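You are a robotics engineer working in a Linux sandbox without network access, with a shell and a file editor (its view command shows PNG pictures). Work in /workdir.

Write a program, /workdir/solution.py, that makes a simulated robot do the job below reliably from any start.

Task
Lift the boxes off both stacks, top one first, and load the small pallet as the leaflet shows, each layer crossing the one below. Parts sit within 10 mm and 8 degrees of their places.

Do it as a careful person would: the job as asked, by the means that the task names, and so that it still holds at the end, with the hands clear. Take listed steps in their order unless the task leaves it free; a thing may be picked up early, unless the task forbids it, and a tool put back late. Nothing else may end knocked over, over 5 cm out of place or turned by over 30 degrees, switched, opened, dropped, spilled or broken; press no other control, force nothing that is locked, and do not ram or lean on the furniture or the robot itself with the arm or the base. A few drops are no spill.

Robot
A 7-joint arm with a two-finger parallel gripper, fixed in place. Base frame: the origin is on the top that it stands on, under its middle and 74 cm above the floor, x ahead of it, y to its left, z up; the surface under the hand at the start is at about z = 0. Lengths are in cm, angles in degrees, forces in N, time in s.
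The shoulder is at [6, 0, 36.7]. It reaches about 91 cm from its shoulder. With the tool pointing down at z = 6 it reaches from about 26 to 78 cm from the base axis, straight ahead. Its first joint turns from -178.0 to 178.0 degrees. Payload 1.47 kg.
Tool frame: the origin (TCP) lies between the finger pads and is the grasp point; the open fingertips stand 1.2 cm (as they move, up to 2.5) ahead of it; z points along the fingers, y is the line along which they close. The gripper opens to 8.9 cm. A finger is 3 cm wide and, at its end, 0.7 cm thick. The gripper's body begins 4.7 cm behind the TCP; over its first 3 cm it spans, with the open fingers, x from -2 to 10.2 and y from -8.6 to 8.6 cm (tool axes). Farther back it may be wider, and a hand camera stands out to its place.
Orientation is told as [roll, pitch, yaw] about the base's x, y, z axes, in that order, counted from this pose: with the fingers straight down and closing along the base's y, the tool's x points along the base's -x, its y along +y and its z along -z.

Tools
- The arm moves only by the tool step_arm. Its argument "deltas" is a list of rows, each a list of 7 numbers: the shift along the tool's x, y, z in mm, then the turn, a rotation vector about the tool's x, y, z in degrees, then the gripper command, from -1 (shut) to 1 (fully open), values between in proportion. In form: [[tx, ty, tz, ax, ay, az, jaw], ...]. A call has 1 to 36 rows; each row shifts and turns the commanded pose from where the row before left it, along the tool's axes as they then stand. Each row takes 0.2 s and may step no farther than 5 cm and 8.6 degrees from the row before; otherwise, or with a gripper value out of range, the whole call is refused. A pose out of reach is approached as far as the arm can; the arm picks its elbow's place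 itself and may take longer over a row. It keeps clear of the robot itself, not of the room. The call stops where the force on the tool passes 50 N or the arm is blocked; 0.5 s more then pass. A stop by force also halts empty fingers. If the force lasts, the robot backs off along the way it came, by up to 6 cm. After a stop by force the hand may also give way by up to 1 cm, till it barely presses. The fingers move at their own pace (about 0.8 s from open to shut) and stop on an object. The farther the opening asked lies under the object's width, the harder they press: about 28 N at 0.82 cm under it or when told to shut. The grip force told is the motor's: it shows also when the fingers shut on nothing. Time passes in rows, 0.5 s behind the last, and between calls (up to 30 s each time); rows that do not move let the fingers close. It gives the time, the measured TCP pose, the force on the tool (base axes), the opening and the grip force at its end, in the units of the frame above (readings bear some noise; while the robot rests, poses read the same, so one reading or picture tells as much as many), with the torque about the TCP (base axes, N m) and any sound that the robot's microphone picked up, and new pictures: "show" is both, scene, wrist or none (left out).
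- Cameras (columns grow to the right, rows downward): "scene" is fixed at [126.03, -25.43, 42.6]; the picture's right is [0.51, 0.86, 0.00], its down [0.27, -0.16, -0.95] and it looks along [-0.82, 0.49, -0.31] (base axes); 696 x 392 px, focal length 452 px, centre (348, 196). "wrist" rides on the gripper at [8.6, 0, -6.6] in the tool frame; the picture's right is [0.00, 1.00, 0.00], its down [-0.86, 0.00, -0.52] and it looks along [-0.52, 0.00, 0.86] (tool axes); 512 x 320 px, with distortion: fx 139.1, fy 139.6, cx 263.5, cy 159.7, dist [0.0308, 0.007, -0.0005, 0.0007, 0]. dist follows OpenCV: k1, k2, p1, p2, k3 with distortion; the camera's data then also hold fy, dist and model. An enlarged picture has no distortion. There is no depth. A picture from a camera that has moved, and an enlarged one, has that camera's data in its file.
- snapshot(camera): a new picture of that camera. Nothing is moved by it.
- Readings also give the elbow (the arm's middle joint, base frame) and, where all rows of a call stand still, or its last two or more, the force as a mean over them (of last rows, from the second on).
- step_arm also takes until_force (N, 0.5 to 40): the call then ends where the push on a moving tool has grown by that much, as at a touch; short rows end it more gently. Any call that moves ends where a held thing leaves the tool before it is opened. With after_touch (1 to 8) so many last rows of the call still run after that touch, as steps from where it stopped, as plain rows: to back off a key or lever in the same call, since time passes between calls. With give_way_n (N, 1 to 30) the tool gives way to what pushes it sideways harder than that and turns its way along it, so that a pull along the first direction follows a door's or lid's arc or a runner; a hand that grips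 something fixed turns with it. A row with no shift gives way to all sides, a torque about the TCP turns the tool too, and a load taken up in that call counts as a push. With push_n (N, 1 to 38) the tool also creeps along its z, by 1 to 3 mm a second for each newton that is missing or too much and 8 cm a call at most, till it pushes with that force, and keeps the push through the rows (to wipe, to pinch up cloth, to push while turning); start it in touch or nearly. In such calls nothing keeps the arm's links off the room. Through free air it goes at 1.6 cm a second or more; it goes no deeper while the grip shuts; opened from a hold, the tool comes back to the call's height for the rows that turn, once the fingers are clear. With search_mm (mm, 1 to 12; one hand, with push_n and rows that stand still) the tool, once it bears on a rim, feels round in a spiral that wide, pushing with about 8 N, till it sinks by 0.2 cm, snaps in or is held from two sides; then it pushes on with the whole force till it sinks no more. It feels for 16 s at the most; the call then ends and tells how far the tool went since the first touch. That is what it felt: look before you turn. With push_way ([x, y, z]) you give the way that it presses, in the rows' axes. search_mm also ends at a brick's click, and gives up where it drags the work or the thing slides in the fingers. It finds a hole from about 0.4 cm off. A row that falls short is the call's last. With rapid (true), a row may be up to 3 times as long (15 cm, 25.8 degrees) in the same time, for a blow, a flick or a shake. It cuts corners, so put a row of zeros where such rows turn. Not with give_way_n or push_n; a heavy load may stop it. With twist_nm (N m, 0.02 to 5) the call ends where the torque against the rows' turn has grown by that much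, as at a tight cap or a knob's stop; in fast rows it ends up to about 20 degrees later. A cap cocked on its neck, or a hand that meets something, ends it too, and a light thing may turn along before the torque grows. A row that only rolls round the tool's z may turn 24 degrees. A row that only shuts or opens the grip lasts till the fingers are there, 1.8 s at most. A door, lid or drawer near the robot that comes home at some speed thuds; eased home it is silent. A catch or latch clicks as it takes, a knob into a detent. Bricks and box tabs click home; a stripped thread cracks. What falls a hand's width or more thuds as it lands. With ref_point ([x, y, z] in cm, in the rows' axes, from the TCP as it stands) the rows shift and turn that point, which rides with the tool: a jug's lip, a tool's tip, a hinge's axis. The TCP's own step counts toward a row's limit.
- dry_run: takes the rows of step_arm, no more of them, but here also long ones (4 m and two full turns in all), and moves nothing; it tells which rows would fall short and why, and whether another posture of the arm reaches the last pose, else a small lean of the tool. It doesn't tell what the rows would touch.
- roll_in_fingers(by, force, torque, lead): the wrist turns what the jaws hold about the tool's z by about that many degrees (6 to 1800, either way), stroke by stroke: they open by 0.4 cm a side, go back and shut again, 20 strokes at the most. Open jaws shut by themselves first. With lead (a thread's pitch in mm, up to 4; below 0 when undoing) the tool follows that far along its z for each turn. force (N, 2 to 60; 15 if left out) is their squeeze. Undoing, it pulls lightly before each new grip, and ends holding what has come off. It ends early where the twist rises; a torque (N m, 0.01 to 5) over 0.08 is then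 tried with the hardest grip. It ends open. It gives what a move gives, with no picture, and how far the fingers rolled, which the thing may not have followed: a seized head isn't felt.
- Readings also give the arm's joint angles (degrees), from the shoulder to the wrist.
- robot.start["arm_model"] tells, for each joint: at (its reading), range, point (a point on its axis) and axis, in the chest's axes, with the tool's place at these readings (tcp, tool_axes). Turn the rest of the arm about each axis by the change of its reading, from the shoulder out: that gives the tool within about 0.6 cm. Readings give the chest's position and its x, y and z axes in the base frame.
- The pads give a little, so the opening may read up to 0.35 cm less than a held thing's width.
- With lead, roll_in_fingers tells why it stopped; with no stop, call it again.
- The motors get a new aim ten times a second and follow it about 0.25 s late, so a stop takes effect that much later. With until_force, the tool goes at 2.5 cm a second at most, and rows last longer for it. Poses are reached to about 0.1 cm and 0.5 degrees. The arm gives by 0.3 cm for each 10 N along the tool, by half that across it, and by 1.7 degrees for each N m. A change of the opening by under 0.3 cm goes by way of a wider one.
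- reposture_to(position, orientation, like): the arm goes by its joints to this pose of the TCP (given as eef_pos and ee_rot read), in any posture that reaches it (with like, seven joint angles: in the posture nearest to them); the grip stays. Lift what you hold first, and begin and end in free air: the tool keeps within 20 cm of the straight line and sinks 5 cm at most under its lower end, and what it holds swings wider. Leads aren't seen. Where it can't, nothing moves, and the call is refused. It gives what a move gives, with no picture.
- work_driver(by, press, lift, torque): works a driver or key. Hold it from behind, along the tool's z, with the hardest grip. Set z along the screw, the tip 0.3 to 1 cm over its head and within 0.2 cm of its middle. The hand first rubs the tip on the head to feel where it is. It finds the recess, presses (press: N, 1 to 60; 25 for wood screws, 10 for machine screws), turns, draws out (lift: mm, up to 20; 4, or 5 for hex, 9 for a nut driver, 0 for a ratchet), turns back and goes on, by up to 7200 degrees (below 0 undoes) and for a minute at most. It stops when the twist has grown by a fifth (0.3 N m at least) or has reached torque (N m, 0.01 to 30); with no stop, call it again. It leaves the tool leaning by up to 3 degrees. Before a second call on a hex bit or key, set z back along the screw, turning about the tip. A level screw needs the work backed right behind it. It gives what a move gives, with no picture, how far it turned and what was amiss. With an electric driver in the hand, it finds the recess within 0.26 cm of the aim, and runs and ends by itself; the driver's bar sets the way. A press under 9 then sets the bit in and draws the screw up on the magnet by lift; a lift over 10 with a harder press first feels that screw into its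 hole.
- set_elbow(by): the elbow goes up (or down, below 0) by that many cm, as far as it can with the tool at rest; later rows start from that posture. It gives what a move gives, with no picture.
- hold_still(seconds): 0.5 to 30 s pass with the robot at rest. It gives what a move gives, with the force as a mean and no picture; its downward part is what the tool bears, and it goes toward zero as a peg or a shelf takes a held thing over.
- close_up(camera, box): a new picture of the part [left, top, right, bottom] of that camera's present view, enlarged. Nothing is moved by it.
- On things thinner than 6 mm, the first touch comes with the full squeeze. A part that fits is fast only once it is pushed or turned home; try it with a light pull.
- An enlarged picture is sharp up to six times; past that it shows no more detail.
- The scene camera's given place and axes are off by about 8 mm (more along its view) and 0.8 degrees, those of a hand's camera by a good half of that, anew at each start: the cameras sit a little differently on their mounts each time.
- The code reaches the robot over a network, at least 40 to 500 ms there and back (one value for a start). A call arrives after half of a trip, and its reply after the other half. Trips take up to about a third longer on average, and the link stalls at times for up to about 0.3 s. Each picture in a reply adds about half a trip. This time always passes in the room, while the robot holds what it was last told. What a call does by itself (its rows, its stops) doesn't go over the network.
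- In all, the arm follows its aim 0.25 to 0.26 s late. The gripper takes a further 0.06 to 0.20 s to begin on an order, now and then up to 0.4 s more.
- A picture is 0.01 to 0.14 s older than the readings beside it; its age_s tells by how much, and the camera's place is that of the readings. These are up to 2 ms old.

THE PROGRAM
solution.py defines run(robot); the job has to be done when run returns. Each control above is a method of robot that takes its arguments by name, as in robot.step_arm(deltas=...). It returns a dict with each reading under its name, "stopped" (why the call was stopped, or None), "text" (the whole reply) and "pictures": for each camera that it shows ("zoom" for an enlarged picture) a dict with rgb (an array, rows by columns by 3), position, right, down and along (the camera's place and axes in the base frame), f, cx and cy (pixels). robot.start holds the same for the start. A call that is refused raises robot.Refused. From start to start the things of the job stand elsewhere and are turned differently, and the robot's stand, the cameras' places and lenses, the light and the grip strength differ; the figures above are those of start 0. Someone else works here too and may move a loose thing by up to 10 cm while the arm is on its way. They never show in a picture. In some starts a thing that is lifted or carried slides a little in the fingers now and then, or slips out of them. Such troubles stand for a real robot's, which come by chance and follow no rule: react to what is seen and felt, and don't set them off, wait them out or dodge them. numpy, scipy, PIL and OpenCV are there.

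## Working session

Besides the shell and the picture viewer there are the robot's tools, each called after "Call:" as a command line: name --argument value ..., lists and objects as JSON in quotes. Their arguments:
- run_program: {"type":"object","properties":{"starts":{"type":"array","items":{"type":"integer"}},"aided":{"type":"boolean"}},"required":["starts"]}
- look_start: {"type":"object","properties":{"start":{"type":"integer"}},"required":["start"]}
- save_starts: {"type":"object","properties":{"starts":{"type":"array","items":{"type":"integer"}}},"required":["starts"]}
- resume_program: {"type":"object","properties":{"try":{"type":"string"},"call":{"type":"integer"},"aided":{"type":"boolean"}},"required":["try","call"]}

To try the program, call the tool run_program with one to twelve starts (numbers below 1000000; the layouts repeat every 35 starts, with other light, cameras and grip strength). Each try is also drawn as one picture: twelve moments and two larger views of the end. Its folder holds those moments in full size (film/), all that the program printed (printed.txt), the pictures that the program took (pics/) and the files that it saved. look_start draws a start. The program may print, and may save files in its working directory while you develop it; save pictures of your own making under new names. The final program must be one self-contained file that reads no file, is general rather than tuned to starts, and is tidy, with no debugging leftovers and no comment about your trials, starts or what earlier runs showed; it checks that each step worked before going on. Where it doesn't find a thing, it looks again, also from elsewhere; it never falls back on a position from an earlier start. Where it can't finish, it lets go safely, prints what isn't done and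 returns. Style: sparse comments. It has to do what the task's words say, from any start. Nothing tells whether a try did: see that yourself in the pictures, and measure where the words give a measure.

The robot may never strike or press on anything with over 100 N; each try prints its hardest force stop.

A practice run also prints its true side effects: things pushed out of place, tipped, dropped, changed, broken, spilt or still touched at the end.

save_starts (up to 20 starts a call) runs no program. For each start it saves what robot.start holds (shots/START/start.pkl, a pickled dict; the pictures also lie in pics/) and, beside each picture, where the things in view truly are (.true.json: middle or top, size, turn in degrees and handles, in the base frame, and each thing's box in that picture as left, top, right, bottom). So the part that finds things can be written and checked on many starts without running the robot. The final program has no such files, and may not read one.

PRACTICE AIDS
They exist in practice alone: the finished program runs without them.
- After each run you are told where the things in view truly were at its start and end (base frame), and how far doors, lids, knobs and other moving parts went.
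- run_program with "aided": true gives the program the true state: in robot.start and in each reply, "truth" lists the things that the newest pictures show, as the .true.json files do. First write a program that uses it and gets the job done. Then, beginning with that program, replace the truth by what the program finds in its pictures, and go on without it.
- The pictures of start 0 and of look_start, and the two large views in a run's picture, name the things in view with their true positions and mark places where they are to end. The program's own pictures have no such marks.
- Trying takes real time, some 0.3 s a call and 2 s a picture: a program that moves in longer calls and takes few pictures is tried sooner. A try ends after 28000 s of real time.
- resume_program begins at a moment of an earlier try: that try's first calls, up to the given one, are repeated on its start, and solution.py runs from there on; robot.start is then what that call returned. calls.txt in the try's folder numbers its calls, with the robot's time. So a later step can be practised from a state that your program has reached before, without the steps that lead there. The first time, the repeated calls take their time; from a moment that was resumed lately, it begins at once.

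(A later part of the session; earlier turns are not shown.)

```bash
cd /workdir; ls; ls dev; wc -l dev/*.py; cat dev/p1_geo.py
```

```text
dev
pics
runs
shots
solution.py
start0
tmp
base0.py
base1.py
build.py
camu.py
kin0.py
layouts.pkl
layouts.py
p1_geo.py
p2_arm.py
p3_view.py
sheet.py
short.py
survey_prog.py
t_cart.py
t_vis.py
t_wide.py
truthroom.py
x_cart.py
x_cart_run.py
x_common.py
x_layouts.py
x_wide.py
x_wide_run.py
   27 dev/base0.py
   37 dev/base1.py
    2 dev/build.py
   21 dev/camu.py
   25 dev/kin0.py
   21 dev/layouts.py
  258 dev/p1_geo.py
  141 dev/p2_arm.py
  157 dev/p3_view.py
   14 dev/sheet.py
    4 dev/short.py
  115 dev/survey_prog.py
   17 dev/t_cart.py
   21 dev/t_vis.py
   12 dev/t_wide.py
   14 dev/truthroom.py
   91 dev/x_cart.py
   53 dev/x_cart_run.py
   27 dev/x_common.py
    2 dev/x_layouts.py
   65 dev/x_wide.py
   35 dev/x_wide_run.py
 1159 total
"""Loads the small pallet as its leaflet shows: the wide box, then three crossed pinwheels.

Lengths are in cm, angles in degrees, poses are 4 x 4 matrices in the base frame.
"""
import itertools

import cv2
import numpy as np
from scipy import ndimage, optimize
from scipy.spatial.transform import Rotation

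CARTON = (13.0, 5.6, 4.8)
SIZES = {'pallet': (20.0, 20.0, 3.1), 'wide': (19.0, 19.0, 5.0),
         'brown': CARTON, 'white': CARTON, 'green': CARTON}
LAYERS = (('brown', -1), ('white', 1), ('green', -1))   # kind, and the way its pinwheel turns
LEAFLET_GAP, WORKING_GAP = 0.25, 0.5
OPEN = 8.9
SHOULDER = np.array([6.0, 0.0, 36.7])
DOWN = np.diag([-1.0, 1.0, -1.0, 1.0])


class Trouble(Exception):
    """A step did not work out."""


# ---------------------------------------------------------------- geometry

def shift(x=0.0, y=0.0, z=0.0):
    pose = np.eye(4)
    pose[:3, 3] = x, y, z
    return pose


def turn(axis, angle):
    i, j = {'x': (1, 2), 'y': (2, 0), 'z': (0, 1)}[axis]
    c, s = np.cos(np.radians(angle)), np.sin(np.radians(angle))
    pose = np.eye(4)
    pose[[i, i, j, j], [i, j, i, j]] = c, -s, s, c
    return pose


def nudge(six):
    pose = shift(*six[:3])
    pose[:3, :3] = Rotation.from_rotvec(six[3:6], degrees=True).as_matrix()
    return pose


inv = np.linalg.inv


def apply(pose, points):
    return points @ np.swapaxes(pose[..., :3, :3], -1, -2) + pose[..., None, :3, 3]


def yaw_of(pose):
    return np.degrees(np.arctan2(pose[1, 0], pose[0, 0]))


def tilt_of(pose):
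    return np.degrees(np.arccos(np.clip(pose[2, 2], -1, 1)))


def bearing(point):
    return np.degrees(np.arctan2(point[1] - SHOULDER[1], point[0] - SHOULDER[0]))


def wrap(angle, period=360):
    return (angle + period / 2) % period - period / 2


def raised(pose, height):
    """The pose, lifted to that height if it lies lower."""
    return shift(z=max(0.0, height - pose[2, 3])) @ pose


def difference(a, b):
    """Shift (base axes) and rotation vector (axes of a) from poses a to poses b."""
    spin = Rotation.from_matrix(np.swapaxes(a[..., :3, :3], -1, -2) @ b[..., :3, :3])
    return b[..., :3, 3] - a[..., :3, 3], spin.as_rotvec(degrees=True)


def steps_needed(a, b, step, swing):
    way, spin = difference(a, b)
    return max(np.linalg.norm(way, axis=-1).max() / step, np.linalg.norm(spin, axis=-1).max() / swing)


def between(a, b, share):
    way, spin = difference(a, b)
    pose = a.copy()
    pose[..., :3, 3] += way * share
    pose[..., :3, :3] = a[..., :3, :3] @ Rotation.from_rotvec(spin * share, degrees=True).as_matrix()
    return pose


class Block:
    def __init__(self, kind, pose, size=None):
        self.kind, self.pose = kind, pose
        self.half = np.array(SIZES[kind] if size is None else size) / 2

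    @property
    def centre(self):
        return self.pose[:3, 3]

    @property
    def top(self):
        return self.centre[2] + np.abs(self.pose[2, :3]) @ self.half

    def distance(self, points):
        out = np.abs((points - self.centre) @ self.pose[:3, :3]) - self.half
        return np.linalg.norm(np.maximum(out, 0), axis=-1) + np.minimum(out.max(-1), 0)

    def hides(self, eye, points):
        """Which of the points have this block between them and the eye."""
        start = (eye - self.centre) @ self.pose[:3, :3]
        rays = (points - eye) @ self.pose[:3, :3] + 1e-9
        a, b = (-self.half - start) / rays, (self.half - start) / rays
        return np.maximum(np.minimum(a, b).max(-1), 0) < np.minimum(np.maximum(a, b).min(-1), 0.99)

    def skin(self, counts=(5, 3, 2)):
        grid = itertools.product(*(np.linspace(-1, 1, n) for n in counts))
        return np.array(list(grid)) * self.half


# ---------------------------------------------------------------- the robot's shape

STAND = [Block('plate', shift(0.2, 3.8, 5), (29.4, 35.2, 10)),
         Block('post', shift(-10, 16, 50), (8, 8, 100))]
TRUNK = Block('trunk', shift(6, 0, 27), (13, 13, 34))


def tip_ahead(opening):
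    """How far the fingertips stand ahead of the TCP; they swing on 5.5 cm links."""
    return np.sqrt(5.5 ** 2 - (opening / 2 - 0.9) ** 2) - 3.0


def hand_spheres(opening):
    """Rows of x, y, z and radius in the tool frame."""
    h, t, shut = opening / 2, tip_ahead(opening), OPEN - opening
    finger = [(1.15, h + .33, t - .33, .33), (1.15, h + .33, t - 1.8, .33), (1.15, h + .33, t - 3.3, .33),
              (.55, h + .65, t - 1.4, .62), (.55, h + .65, t - 2.9, .62), (.7, h + .7, t - 4.3, .8),
              (.4, h + 2.5, t - 6.1, 1.0), (.2, 7.85 - .36 * shut, -6.5 + .42 * shut, .8)]
    fingers = [(sx * x, sy * y, z, r) for x, y, z, r in finger for sx in (-1, 1) for sy in (-1, 1)]
    body = [(0, y, -6.6, 2.2) for y in (-4.2, 0, 4.2)] + [(x, y, -10.3, 2.9) for x in (-1.1, 1.1) for y in (-3, 3)]
    camera = [(9.2, 0, -7.6, 2.4), (6, 0, -10.5, 1.5)]
    wrist = [(0, -4.6, -14.8, 2.8), (0, 0, -15, 4.8), (0, 0, -19, 5.2), (0, 0, -23, 5), (0, 0, -27, 5)]
    return np.array(fingers + body + camera + wrist)


PADS, BEHIND_PADS, HOUSING = slice(24), slice(24, None), slice(32, None)   # parts of those rows


class Room:
    """What the arm has to keep clear of: the things of the job, and a distance map of all else."""
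    CELL = 1.5

    def __init__(self):
        self.things = []
        self.field = self.to_cells = None

    def of_kind(self, *kinds):
        return [thing for thing in self.things if thing.kind in kinds]

    def skyline(self, but=None):
        return max([10.0] + [thing.top for thing in self.things if thing is not but])

    def distance(self, points, but=()):
        gap = points[..., 2].copy()
        if self.field is not None:
            cells = apply(self.to_cells, points.reshape(-1, 3)).T
            mapped = ndimage.map_coordinates(self.field, cells, order=1, mode='nearest')
            gap = np.minimum(gap, mapped.reshape(gap.shape))
        for block in STAND + [thing for thing in self.things if thing not in but]:
            near = np.linalg.norm(points - block.centre, axis=-1) < np.linalg.norm(block.half) + 12
            gap[near] = np.minimum(gap[near], block.distance(points[near]))
        return gap

    def clearance(self, poses, spheres, but=()):
        """The least gap for each pose of the spheres."""
        points = apply(poses, spheres[:, :3])
        return (np.minimum(self.distance(points, but), TRUNK.distance(points)) - spheres[:, 3]).min(-1)


class Kinematics:
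    """The arm's model; every method works on many postures at once."""
    REACH, WRIST_OFFSET, WRIST_BEHIND = 64.88, 7.6, 24.7

    def __init__(self, start):
        model, chest = start['arm_model'], np.array([0, 0, SHOULDER[2]])
        self.at, self.limits = np.array(model['at']), np.array(model['range'])
        self.points = np.array(model['point']) + chest
        self.axes = np.array(model['axis']) / np.linalg.norm(model['axis'], axis=1)[:, None]
        self.tool = shift(*(model['tcp'] + chest))
        self.tool[:3, :3] = Rotation.from_matrix(np.transpose(model['tool_axes'])).as_matrix()

    def forward(self, q):
        chain, points, axes = np.tile(np.eye(4), (len(q), 1, 1)), [], []
        for point, axis, angle in zip(self.points, self.axes, np.radians(q - self.at).T):
            points.append(chain[:, :3, :3] @ point + chain[:, :3, 3])
            axes.append(chain[:, :3, :3] @ axis)
            k, angle = np.cross(np.eye(3), axis), angle[:, None, None]
            chain[:, :3, :3] = chain[:, :3, :3] @ (np.eye(3) + np.sin(angle) * k + (1 - np.cos(angle)) * k @ k)
            chain[:, :3, 3] = points[-1] - chain[:, :3, :3] @ point
        return chain @ self.tool, np.stack(points, 1), np.stack(axes, 1)

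    def approach(self, q, goal, rounds, like=None):
        """Least-motion steps toward the goal, as the arm itself takes them. Gives postures and misses."""
        for _ in range(rounds):
            tool, points, axes = self.forward(q)
            way, spin = difference(tool, goal)
            error = np.hstack([way / 30, np.radians(np.einsum('nij,nj->ni', tool[:, :3, :3], spin))])
            cols = np.concatenate([np.cross(axes, tool[:, None, :3, 3] - points) / 30, axes], 2)
            rows = cols.transpose(0, 2, 1)
            drift = np.zeros_like(q) if like is None else 0.2 * np.radians(like - q)
            wanted = error[..., None] - rows @ drift[..., None]
            step = np.degrees(drift + (cols @ np.linalg.solve(rows @ cols + 3e-4 * np.eye(6), wanted))[..., 0])
            q = q + step / np.maximum(1, np.abs(step).max(1, keepdims=True) / 20)
            q = np.clip(q, self.limits[:, 0], self.limits[:, 1])
        return q, 30 * np.linalg.norm(error, axis=1)

    def solve(self, goals, seeds):
        q, _ = self.approach(seeds, goals, 30, like=seeds)
        return self.approach(q, goals, 12)

    def follow(self, q, stops):
        """Postures along straight moves through stops (candidates x stops x 4 x 4), and the worst miss."""
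        trail, worst, here = [q], np.zeros(len(q)), self.forward(q)[0]
        for stop in np.swapaxes(stops, 0, 1):
            count = int(steps_needed(here, stop, 3, 8)) + 1
            for i in range(count):
                q, miss = self.approach(q, between(here, stop, (i + 1) / count), 4)
                trail.append(q)
                worst = np.maximum(worst, miss)
            here = stop
        return np.stack(trail, 1), worst

    def spare_reach(self, goals):
        """By how much the outstretched arm would overshoot these poses."""
        local = apply(inv(goals), SHOULDER[None])[..., 0, :]
        across = np.hypot(local[..., 0], local[..., 1]) - self.WRIST_OFFSET
        return self.REACH - np.hypot(across, local[..., 2] + self.WRIST_BEHIND)

    def ease(self, trail, room, spheres=None, but=()):
        """The least room, in cm, that the links have along each trail; 5 degrees from a stop count as 1."""
        q = trail.reshape(-1, 7)
        tool, points, axes = self.forward(q)
        elbow, wrist = points[:, 3], points[:, 4]
        upper = np.stack([SHOULDER + (elbow - SHOULDER) * s for s in (0.35, 0.7, 1)], 1)
        fore = np.stack([wrist - axes[:, 4] * back for back in (0, 7, 14, 21, 28)], 1)
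        bulge = fore[:, :3] - 4.5 * axes[:, None, 5]
        hand = hand_spheres(OPEN)[HOUSING][:9]
        hand_points = apply(tool, hand[:, :3])
        to_links = np.linalg.norm(hand_points[:, :, None] - np.hstack([upper, fore[:, 1:]])[:, None], axis=-1)
        gaps = [room.distance(upper).min(1) - 7, room.distance(fore).min(1) - 4.8, room.distance(bulge).min(1) - 4,
                TRUNK.distance(fore[:, :3]).min(1) - 5, (to_links.min(2) - hand[:, 3]).min(1) - 5.5,
                np.minimum(q - self.limits[:, 0], self.limits[:, 1] - q).min(1) / 5 - 1]
        if spheres is not None:
            gaps.append(room.clearance(tool, spheres, but))
        return np.min(gaps, axis=0).reshape(trail.shape[:2]).min(1)
```

```bash
cd /workdir; cat dev/p2_arm.py; cat dev/p3_view.py
```

```text
# ---------------------------------------------------------------- moving

class Arm:
    def __init__(self, robot, room):
        self.robot, self.room = robot, room
        self.model = Kinematics(robot.start)
        self.reading = robot.start
        self.aim, self.jaw = self.pose, OPEN

    @property
    def pose(self):
        pose = shift(*self.reading['eef_pos'])
        pose[:3, :3] = Rotation.from_euler('xyz', self.reading['ee_rot'], degrees=True).as_matrix()
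        return pose @ DOWN

    @property
    def joints(self):
        return np.array([self.reading['joint angles']], float)

    @property
    def opening(self):
        return self.reading['opening']

    def rows(self, poses, jaws):
        rows = []
        for here, there, jaw in zip([self.aim] + poses, poses, jaws):
            way, spin = difference(here, there)
            rows.append([float(v) for v in (*(10 * way @ here[:3, :3]), *spin, 2 * jaw / OPEN - 1)])
        return rows

    def play(self, poses, jaws=None, **options):
        """One row for each pose. Tells whether all of them ran."""
        jaws = [self.jaw] * len(poses) if jaws is None else jaws
        for i in range(0, len(poses), 36):
            part, openings = poses[i:i + 36], jaws[i:i + 36]
            self.reading = self.robot.step_arm(deltas=self.rows(part, openings), **options)
            self.aim, self.jaw = part[-1], openings[-1]
            if self.reading['stopped'] or steps_needed(self.pose, self.aim, 1, 3) > 1:
                self.aim = self.pose
                return False
        return True

    def spaced(self, stops, step):
        """Poses through the stops, at most a step apart, that start and end gently."""
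        stops = [self.aim, *stops]
        marks = np.cumsum([0] + [steps_needed(a, b, step, min(7, 3 * step)) + 1e-6 for a, b in zip(stops, stops[1:])])
        poses = []
        for a, b, begin, end in zip(stops, stops[1:], marks, marks[1:]):
            ticks = [begin]
            while ticks[-1] < end:
                ticks.append(ticks[-1] + min(1, 0.35 + 0.5 * min(ticks[-1], marks[-1] - ticks[-1])))
            poses += [between(a, b, (tick - begin) / (ticks[-1] - begin)) for tick in ticks[1:]]
        return poses

    def move(self, *stops, step=3.5, **options):
        return self.play(self.spaced(stops, step), **options)

    def go(self, *stops, **options):
        if not self.move(*stops, **options):
            raise Trouble(f"a move ended short ({self.reading['stopped'] or 'out of reach'})")

    def settle(self, goal):
        """Takes out what is left between the goal and the measured pose."""
        if 1 < steps_needed(self.pose, goal, 0.12, 0.5) < 6:
            self.play([goal @ inv(self.pose) @ self.aim] * 2)

    def reaches(self, *stops):
        reply = self.robot.dry_run(deltas=self.rows(list(stops), [self.jaw] * len(stops)))
        return 'every row is in reach' in reply['text']

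    def grip(self, opening):
        self.play([self.aim], [opening])

    def holds(self, width):
        return self.jaw == 0 and width - 0.6 < self.opening < width + 2.2

    def at_height(self, pose, height):
        """The pose lifted to that height, and drawn in or out as far as the arm's reach asks."""
        pose, outward = raised(pose, height), turn('z', bearing(pose[:3, 3]))[:3, 0]
        for _ in range(15):
            spare = self.model.spare_reach(pose)
            pose = shift(*(outward * (int(spare > 44) - int(spare < 1)))) @ pose
        return pose

    def rise(self, height):
        if self.aim[2, 3] < height - 0.5:
            self.go(self.at_height(self.aim, height))

    def seeds(self, goal, sideways=False):
        """First guesses of the posture, elbow up."""
        heading = bearing(apply(goal, np.array([[0, 0, -self.model.WRIST_BEHIND]]))[0])
        wrists = itertools.product((-100, 0, 100), (-90, 90)) if sideways else [(0, wrap(heading - yaw_of(goal)))]
        return np.array([[heading - j3 / 2, 15, j3, 105, j5, 70, j7] for j5, j7 in wrists for j3 in (0, -50, 50)])

    def options(self, routes, sideways=False):
        """Ways for the arm to follow the routes: which route each is for, and its trail of postures."""
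        seeds = [self.seeds(route[0], sideways) for route in routes]
        which = np.repeat(np.arange(len(routes)), len(seeds[0]))
        routes = np.array(routes)[which]
        q, miss = self.model.solve(routes[:, 0], np.vstack(seeds))
        fits = miss < 0.1
        if not fits.any():
            return which[:0], np.zeros((0, 1, 7))
        trail, miss = self.model.follow(q[fits], routes[fits])
        return which[fits][miss < 0.15], trail[miss < 0.15]

    def way_is_clear(self, start, end):
        trail = np.linspace(start, end, 25)[None, 1:-1]
        return self.model.ease(trail, self.room, hand_spheres(OPEN))[0] > 0.5

    def swing(self, q, depth=2):
        goal = self.model.forward(q[None])[0][0]
        angles = Rotation.from_matrix((goal @ DOWN)[:3, :3]).as_euler('xyz', degrees=True)
        try:
            self.reading = self.robot.reposture_to(position=goal[:3, 3].tolist(), orientation=angles.tolist(),
                                                   like=q.tolist())
        except self.robot.Refused:
            if not depth:
                raise Trouble('the arm found no way to its next posture') from None
            self.swing((self.joints[0] + q) / 2, depth - 1)
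            return self.swing(q, depth - 1)
        self.aim = self.pose if self.reading['stopped'] else goal
        if self.reading['stopped']:
            raise Trouble(f"a change of posture ended short ({self.reading['stopped']})")

    def travel(self, q):
        """Takes the empty hand over everything to that posture."""
        goal = self.model.forward(q[None])[0]
        for extra in (4, 10, 18, 26):
            height = self.room.skyline() + extra
            here = self.model.approach(self.joints, self.at_height(self.aim, height)[None], 15)[0][0]
            there = self.model.approach(q[None], self.at_height(goal[0], height)[None], 15)[0][0]
            if self.way_is_clear(here, there):
                self.rise(height)
                self.swing(there)
                if steps_needed(self.aim, goal[0], 0.3, 1) > 1:
                    self.go(goal[0])
                return
        raise Trouble('no clear way for the arm')


# ---------------------------------------------------------------- pictures

TINTS = {'table': (-0.25, 0.16, 0.075), 'pallet': (0.07, -0.17, 0.11), 'wide': (0.07, -0.31, 0.11),   # log of red and of
         'brown': (0.23, -0.40, 0.13), 'white': (0.0, -0.03, 0.11), 'green': (-0.55, -0.25, 0.25)}    # blue over green; spread
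FLAT, PITCHED, ANY = (0, 1, 5), (0, 2, 4), (0, 1, 2, 3, 4, 5)   # ways in which a thing may be off


def tint_of(colours):
    logs = np.log(colours + 4)
    return logs[..., ::2] - logs[..., 1:2]


def rim(block, spacing=1.0):
    """Points along the edges of the upper face, their outward normals and the side that they face."""
    a, b, c = block.half
    boards = [(x, 1.6) for x in np.linspace(-8.4, 8.4, 5)] if block.kind == 'pallet' else [(0, a)]
    rows = []
    for (middle, half), sign in itertools.product(boards, (-1, 1)):
        long, short = (np.linspace(0.6 - v, v - 0.6, int(2 * v / spacing) + 1) for v in (b, half))
        rows += [(middle + sign * half, y, c, sign, 0, 0, sign + 1) for y in long]
        rows += [(middle + x, sign * b, c, 0, sign, 0, sign + 2) for x in short]
    rows = np.array(rows)
    return rows[:, :3], rows[:, 3:6], rows[:, 6]


class Camera:
    """What is learnt about the hand's camera: how it sits on its mount, and its colour cast."""

    def __init__(self):
        self.mount, self.cast = np.eye(4), np.zeros(2)

    def likeness(self, colours, kind):
        *tint, spread = TINTS[kind]
        off = np.linalg.norm(tint_of(colours) - self.cast - tint, axis=-1) / spread
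        lit = np.clip(colours[..., 1] / (40 if kind == 'white' else 15) - 1, 0, 1)
        return np.nan_to_num(lit / (1 + off ** 4 / 4))


class View:
    def __init__(self, picture, camera, tool, opening):
        self.camera, self.f = camera, picture['f']
        self.image = cv2.GaussianBlur(np.asarray(picture['rgb'], np.float32), (0, 0), 0.6)
        self.middle = np.array([picture['cx'], picture['cy']])
        self.nominal = shift(*picture['position'])
        self.nominal[:3, :3] = np.transpose([picture[axis] for axis in ('right', 'down', 'along')])
        self.hand = [Block('hand', tool @ shift(0, 0, -9), (7, 14, 9))]
        for side in (-1, 1):
            self.hand += [Block('hand', tool @ shift(0, side * (opening / 2 + 0.7), tip_ahead(opening) - 2.5), (3.4, 1.8, 5.6)),
                          Block('hand', tool @ shift(0, side * (opening / 2 + 2.6), -4.6), (3, 4.4, 5))]

    @property
    def pose(self):
        return self.nominal @ self.camera.mount

    def pixels(self, points):
        local = (points - self.pose[:3, 3]) @ self.pose[:3, :3]
        return self.f * local[..., :2] / np.maximum(local[..., 2:], 1e-3) + self.middle

    def colours(self, points):
        """For a table of points; not a number where they lie outside the picture."""
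        pixels = np.clip(self.pixels(points), -9, 9999).astype(np.float32)
        return cv2.remap(self.image, pixels, None, cv2.INTER_LINEAR, borderValue=(np.nan,) * 3)

    def shows(self, points, blocks):
        pixels = self.pixels(points)
        shown = ((pixels > 3) & (pixels < np.array(self.image.shape[1::-1]) - 4)).all(-1)
        for block in [*self.hand, *STAND, TRUNK, *blocks]:
            shown &= ~block.hides(self.pose[:3, 3], points)
        return shown

    def marks(self, block, poses, margin, spacing=1.0):
        """For each pose and each point of the rim: is the right colour inside and another outside?"""
        points, normals, _ = rim(block, spacing)
        inner, outer = (self.colours(apply(poses, points + way * margin * normals)) for way in (-1, 1))
        contrast = np.linalg.norm(inner - outer, axis=-1) / (np.linalg.norm(inner, axis=-1) + 20)
        return self.camera.likeness(inner, block.kind) * np.minimum(contrast / 0.16, 1)

    def match(self, block, poses, margin, spacing=1.0):
        """How well the block's upper face shows at each of the poses."""
        marks, sides = np.nan_to_num(self.marks(block, poses, margin, spacing), nan=0.3), rim(block, spacing)[2]
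        by_side = np.array([marks[:, sides == side].mean(1) for side in range(4)])
        return (2 * marks.mean(1) + by_side.mean(0) + by_side.min(0)) / 4

    def edges(self, block, reach, others):
        """Where the rim is seen: its points, their pixels, the directions across it and weights."""
        points, normals, _ = rim(block, 0.5)
        steps = np.arange(-reach - 0.3, reach + 0.31, 0.04)
        across = apply(block.pose, points[:, None] + steps[:, None] * normals[:, None])
        colours = self.colours(across)
        usable = np.isfinite(colours).all((1, 2)) & self.shows(across[:, 0], others)
        colours = np.nan_to_num(colours)
        slope = np.linalg.norm(ndimage.gaussian_filter1d(colours, 1.5, axis=1, order=1, mode='nearest'), axis=-1)
        slope /= np.linalg.norm(colours[:, :5].mean(1), axis=-1, keepdims=True) + 20
        inside = np.linalg.norm(colours - colours[:, :5].mean(1, keepdims=True), axis=-1) / (np.linalg.norm(colours, axis=-1) + 20)
        passed = np.pad(np.maximum.accumulate(inside, 1), ((0, 0), (5, 0)))[:, :-5]
        peaks = (slope == ndimage.maximum_filter1d(slope, 5, axis=1)) & (np.abs(steps) < reach)
        best = (peaks * np.sqrt(slope) * np.exp(-passed / 0.15 - (steps / reach) ** 2 / 2)).argmax(1)
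        rows = np.arange(len(points))
        weights = usable * peaks[rows, best] * np.minimum(slope[rows, best] / 0.012, 1)
        weights = weights * self.camera.likeness(colours[:, 3], block.kind)
        along = self.pixels(apply(block.pose, points + 0.1 * np.cross(normals, (0, 0, 1)))) - self.pixels(apply(block.pose, points))
        square = along[:, ::-1] * (1, -1) / (np.linalg.norm(along, axis=1, keepdims=True) + 1e-9)
        keep = weights > 0.1
        return points[keep], self.pixels(across[rows, best])[keep], (square * weights[:, None])[keep]


def fit(blocks, views, things, ways=FLAT, calibrate=False, reaches=(0.7, 0.45, 0.3)):
    """Moves the blocks, and if asked the camera on its mount, till their rims lie on the edges seen."""
    camera = views[0].camera
    for reach in reaches:
        seen = [(view, block, *view.edges(block, reach, [thing for thing in things if thing is not block]))
                for view in views for block in blocks]
        poses, mount = [block.pose for block in blocks], camera.mount

        def misses(change):
            for i, (block, pose) in enumerate(zip(blocks, poses)):
                block.pose = pose @ nudge(change[i * len(ways):(i + 1) * len(ways)] @ np.eye(6)[list(ways)])
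            if calibrate:
                camera.mount = mount @ nudge(change[-6:])
            return np.concatenate([((view.pixels(apply(block.pose, points)) - pixels) * square).sum(1)
                                   for view, block, points, pixels, square in seen] + [0.3 * change])

        start = np.zeros(len(blocks) * len(ways) + 6 * calibrate)
        scale = np.mean([view.f / np.linalg.norm(view.pose[:3, 3] - block.centre) for view, block, *_ in seen]) * reach / 4
        misses(optimize.least_squares(misses, start, loss='cauchy', f_scale=max(scale, 0.5), max_nfev=20).x)


def support(block, views, things):
    """The share of its rim that shows where it should, of what the views can see."""
    points = apply(block.pose, rim(block)[0])
    others = [thing for thing in things if thing is not block]
    marks = np.concatenate([view.marks(block, block.pose[None], 0.35)[0][view.shows(points, others)] for view in views])
    return np.nansum(marks) / max(len(marks), 0.6 * len(points))


def scan(view, kind, height, allowed, size=None):
    """Likely poses of such a thing, lying flat with its top at that height."""
    block = Block(kind, np.eye(4), size)
    x, y = np.meshgrid(np.arange(-45, 100, 0.5), np.arange(-90, 90, 0.5))
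    grid = np.stack([x, y, np.full_like(x, height)], -1)
    share = ndimage.uniform_filter(view.camera.likeness(view.colours(grid), kind), int(2.6 * block.half[1]))
    spots = grid[share > np.clip(share.max() - 0.4, 0.4, 0.55)] - (0, 0, block.half[2])
    spots = spots[allowed(spots)]
    if not len(spots):
        return []
    poses = np.tile(np.eye(4), (len(spots), 1, 1))
    poses[:, :3, 3] = spots
    yaws = np.arange(0, 180, 4)
    scores = np.array([view.match(block, poses @ turn('z', yaw), 0.45, block.half[1] / 2.5) for yaw in yaws])
    best, found = scores.max(0), []
    while best.max() > 0.45 and len(found) < 6:
        i = best.argmax()
        found.append(Block(kind, poses[i] @ turn('z', yaws[scores[:, i].argmax()]), size))
        best[found[-1].distance(spots) < 0] = 0
    return found
```

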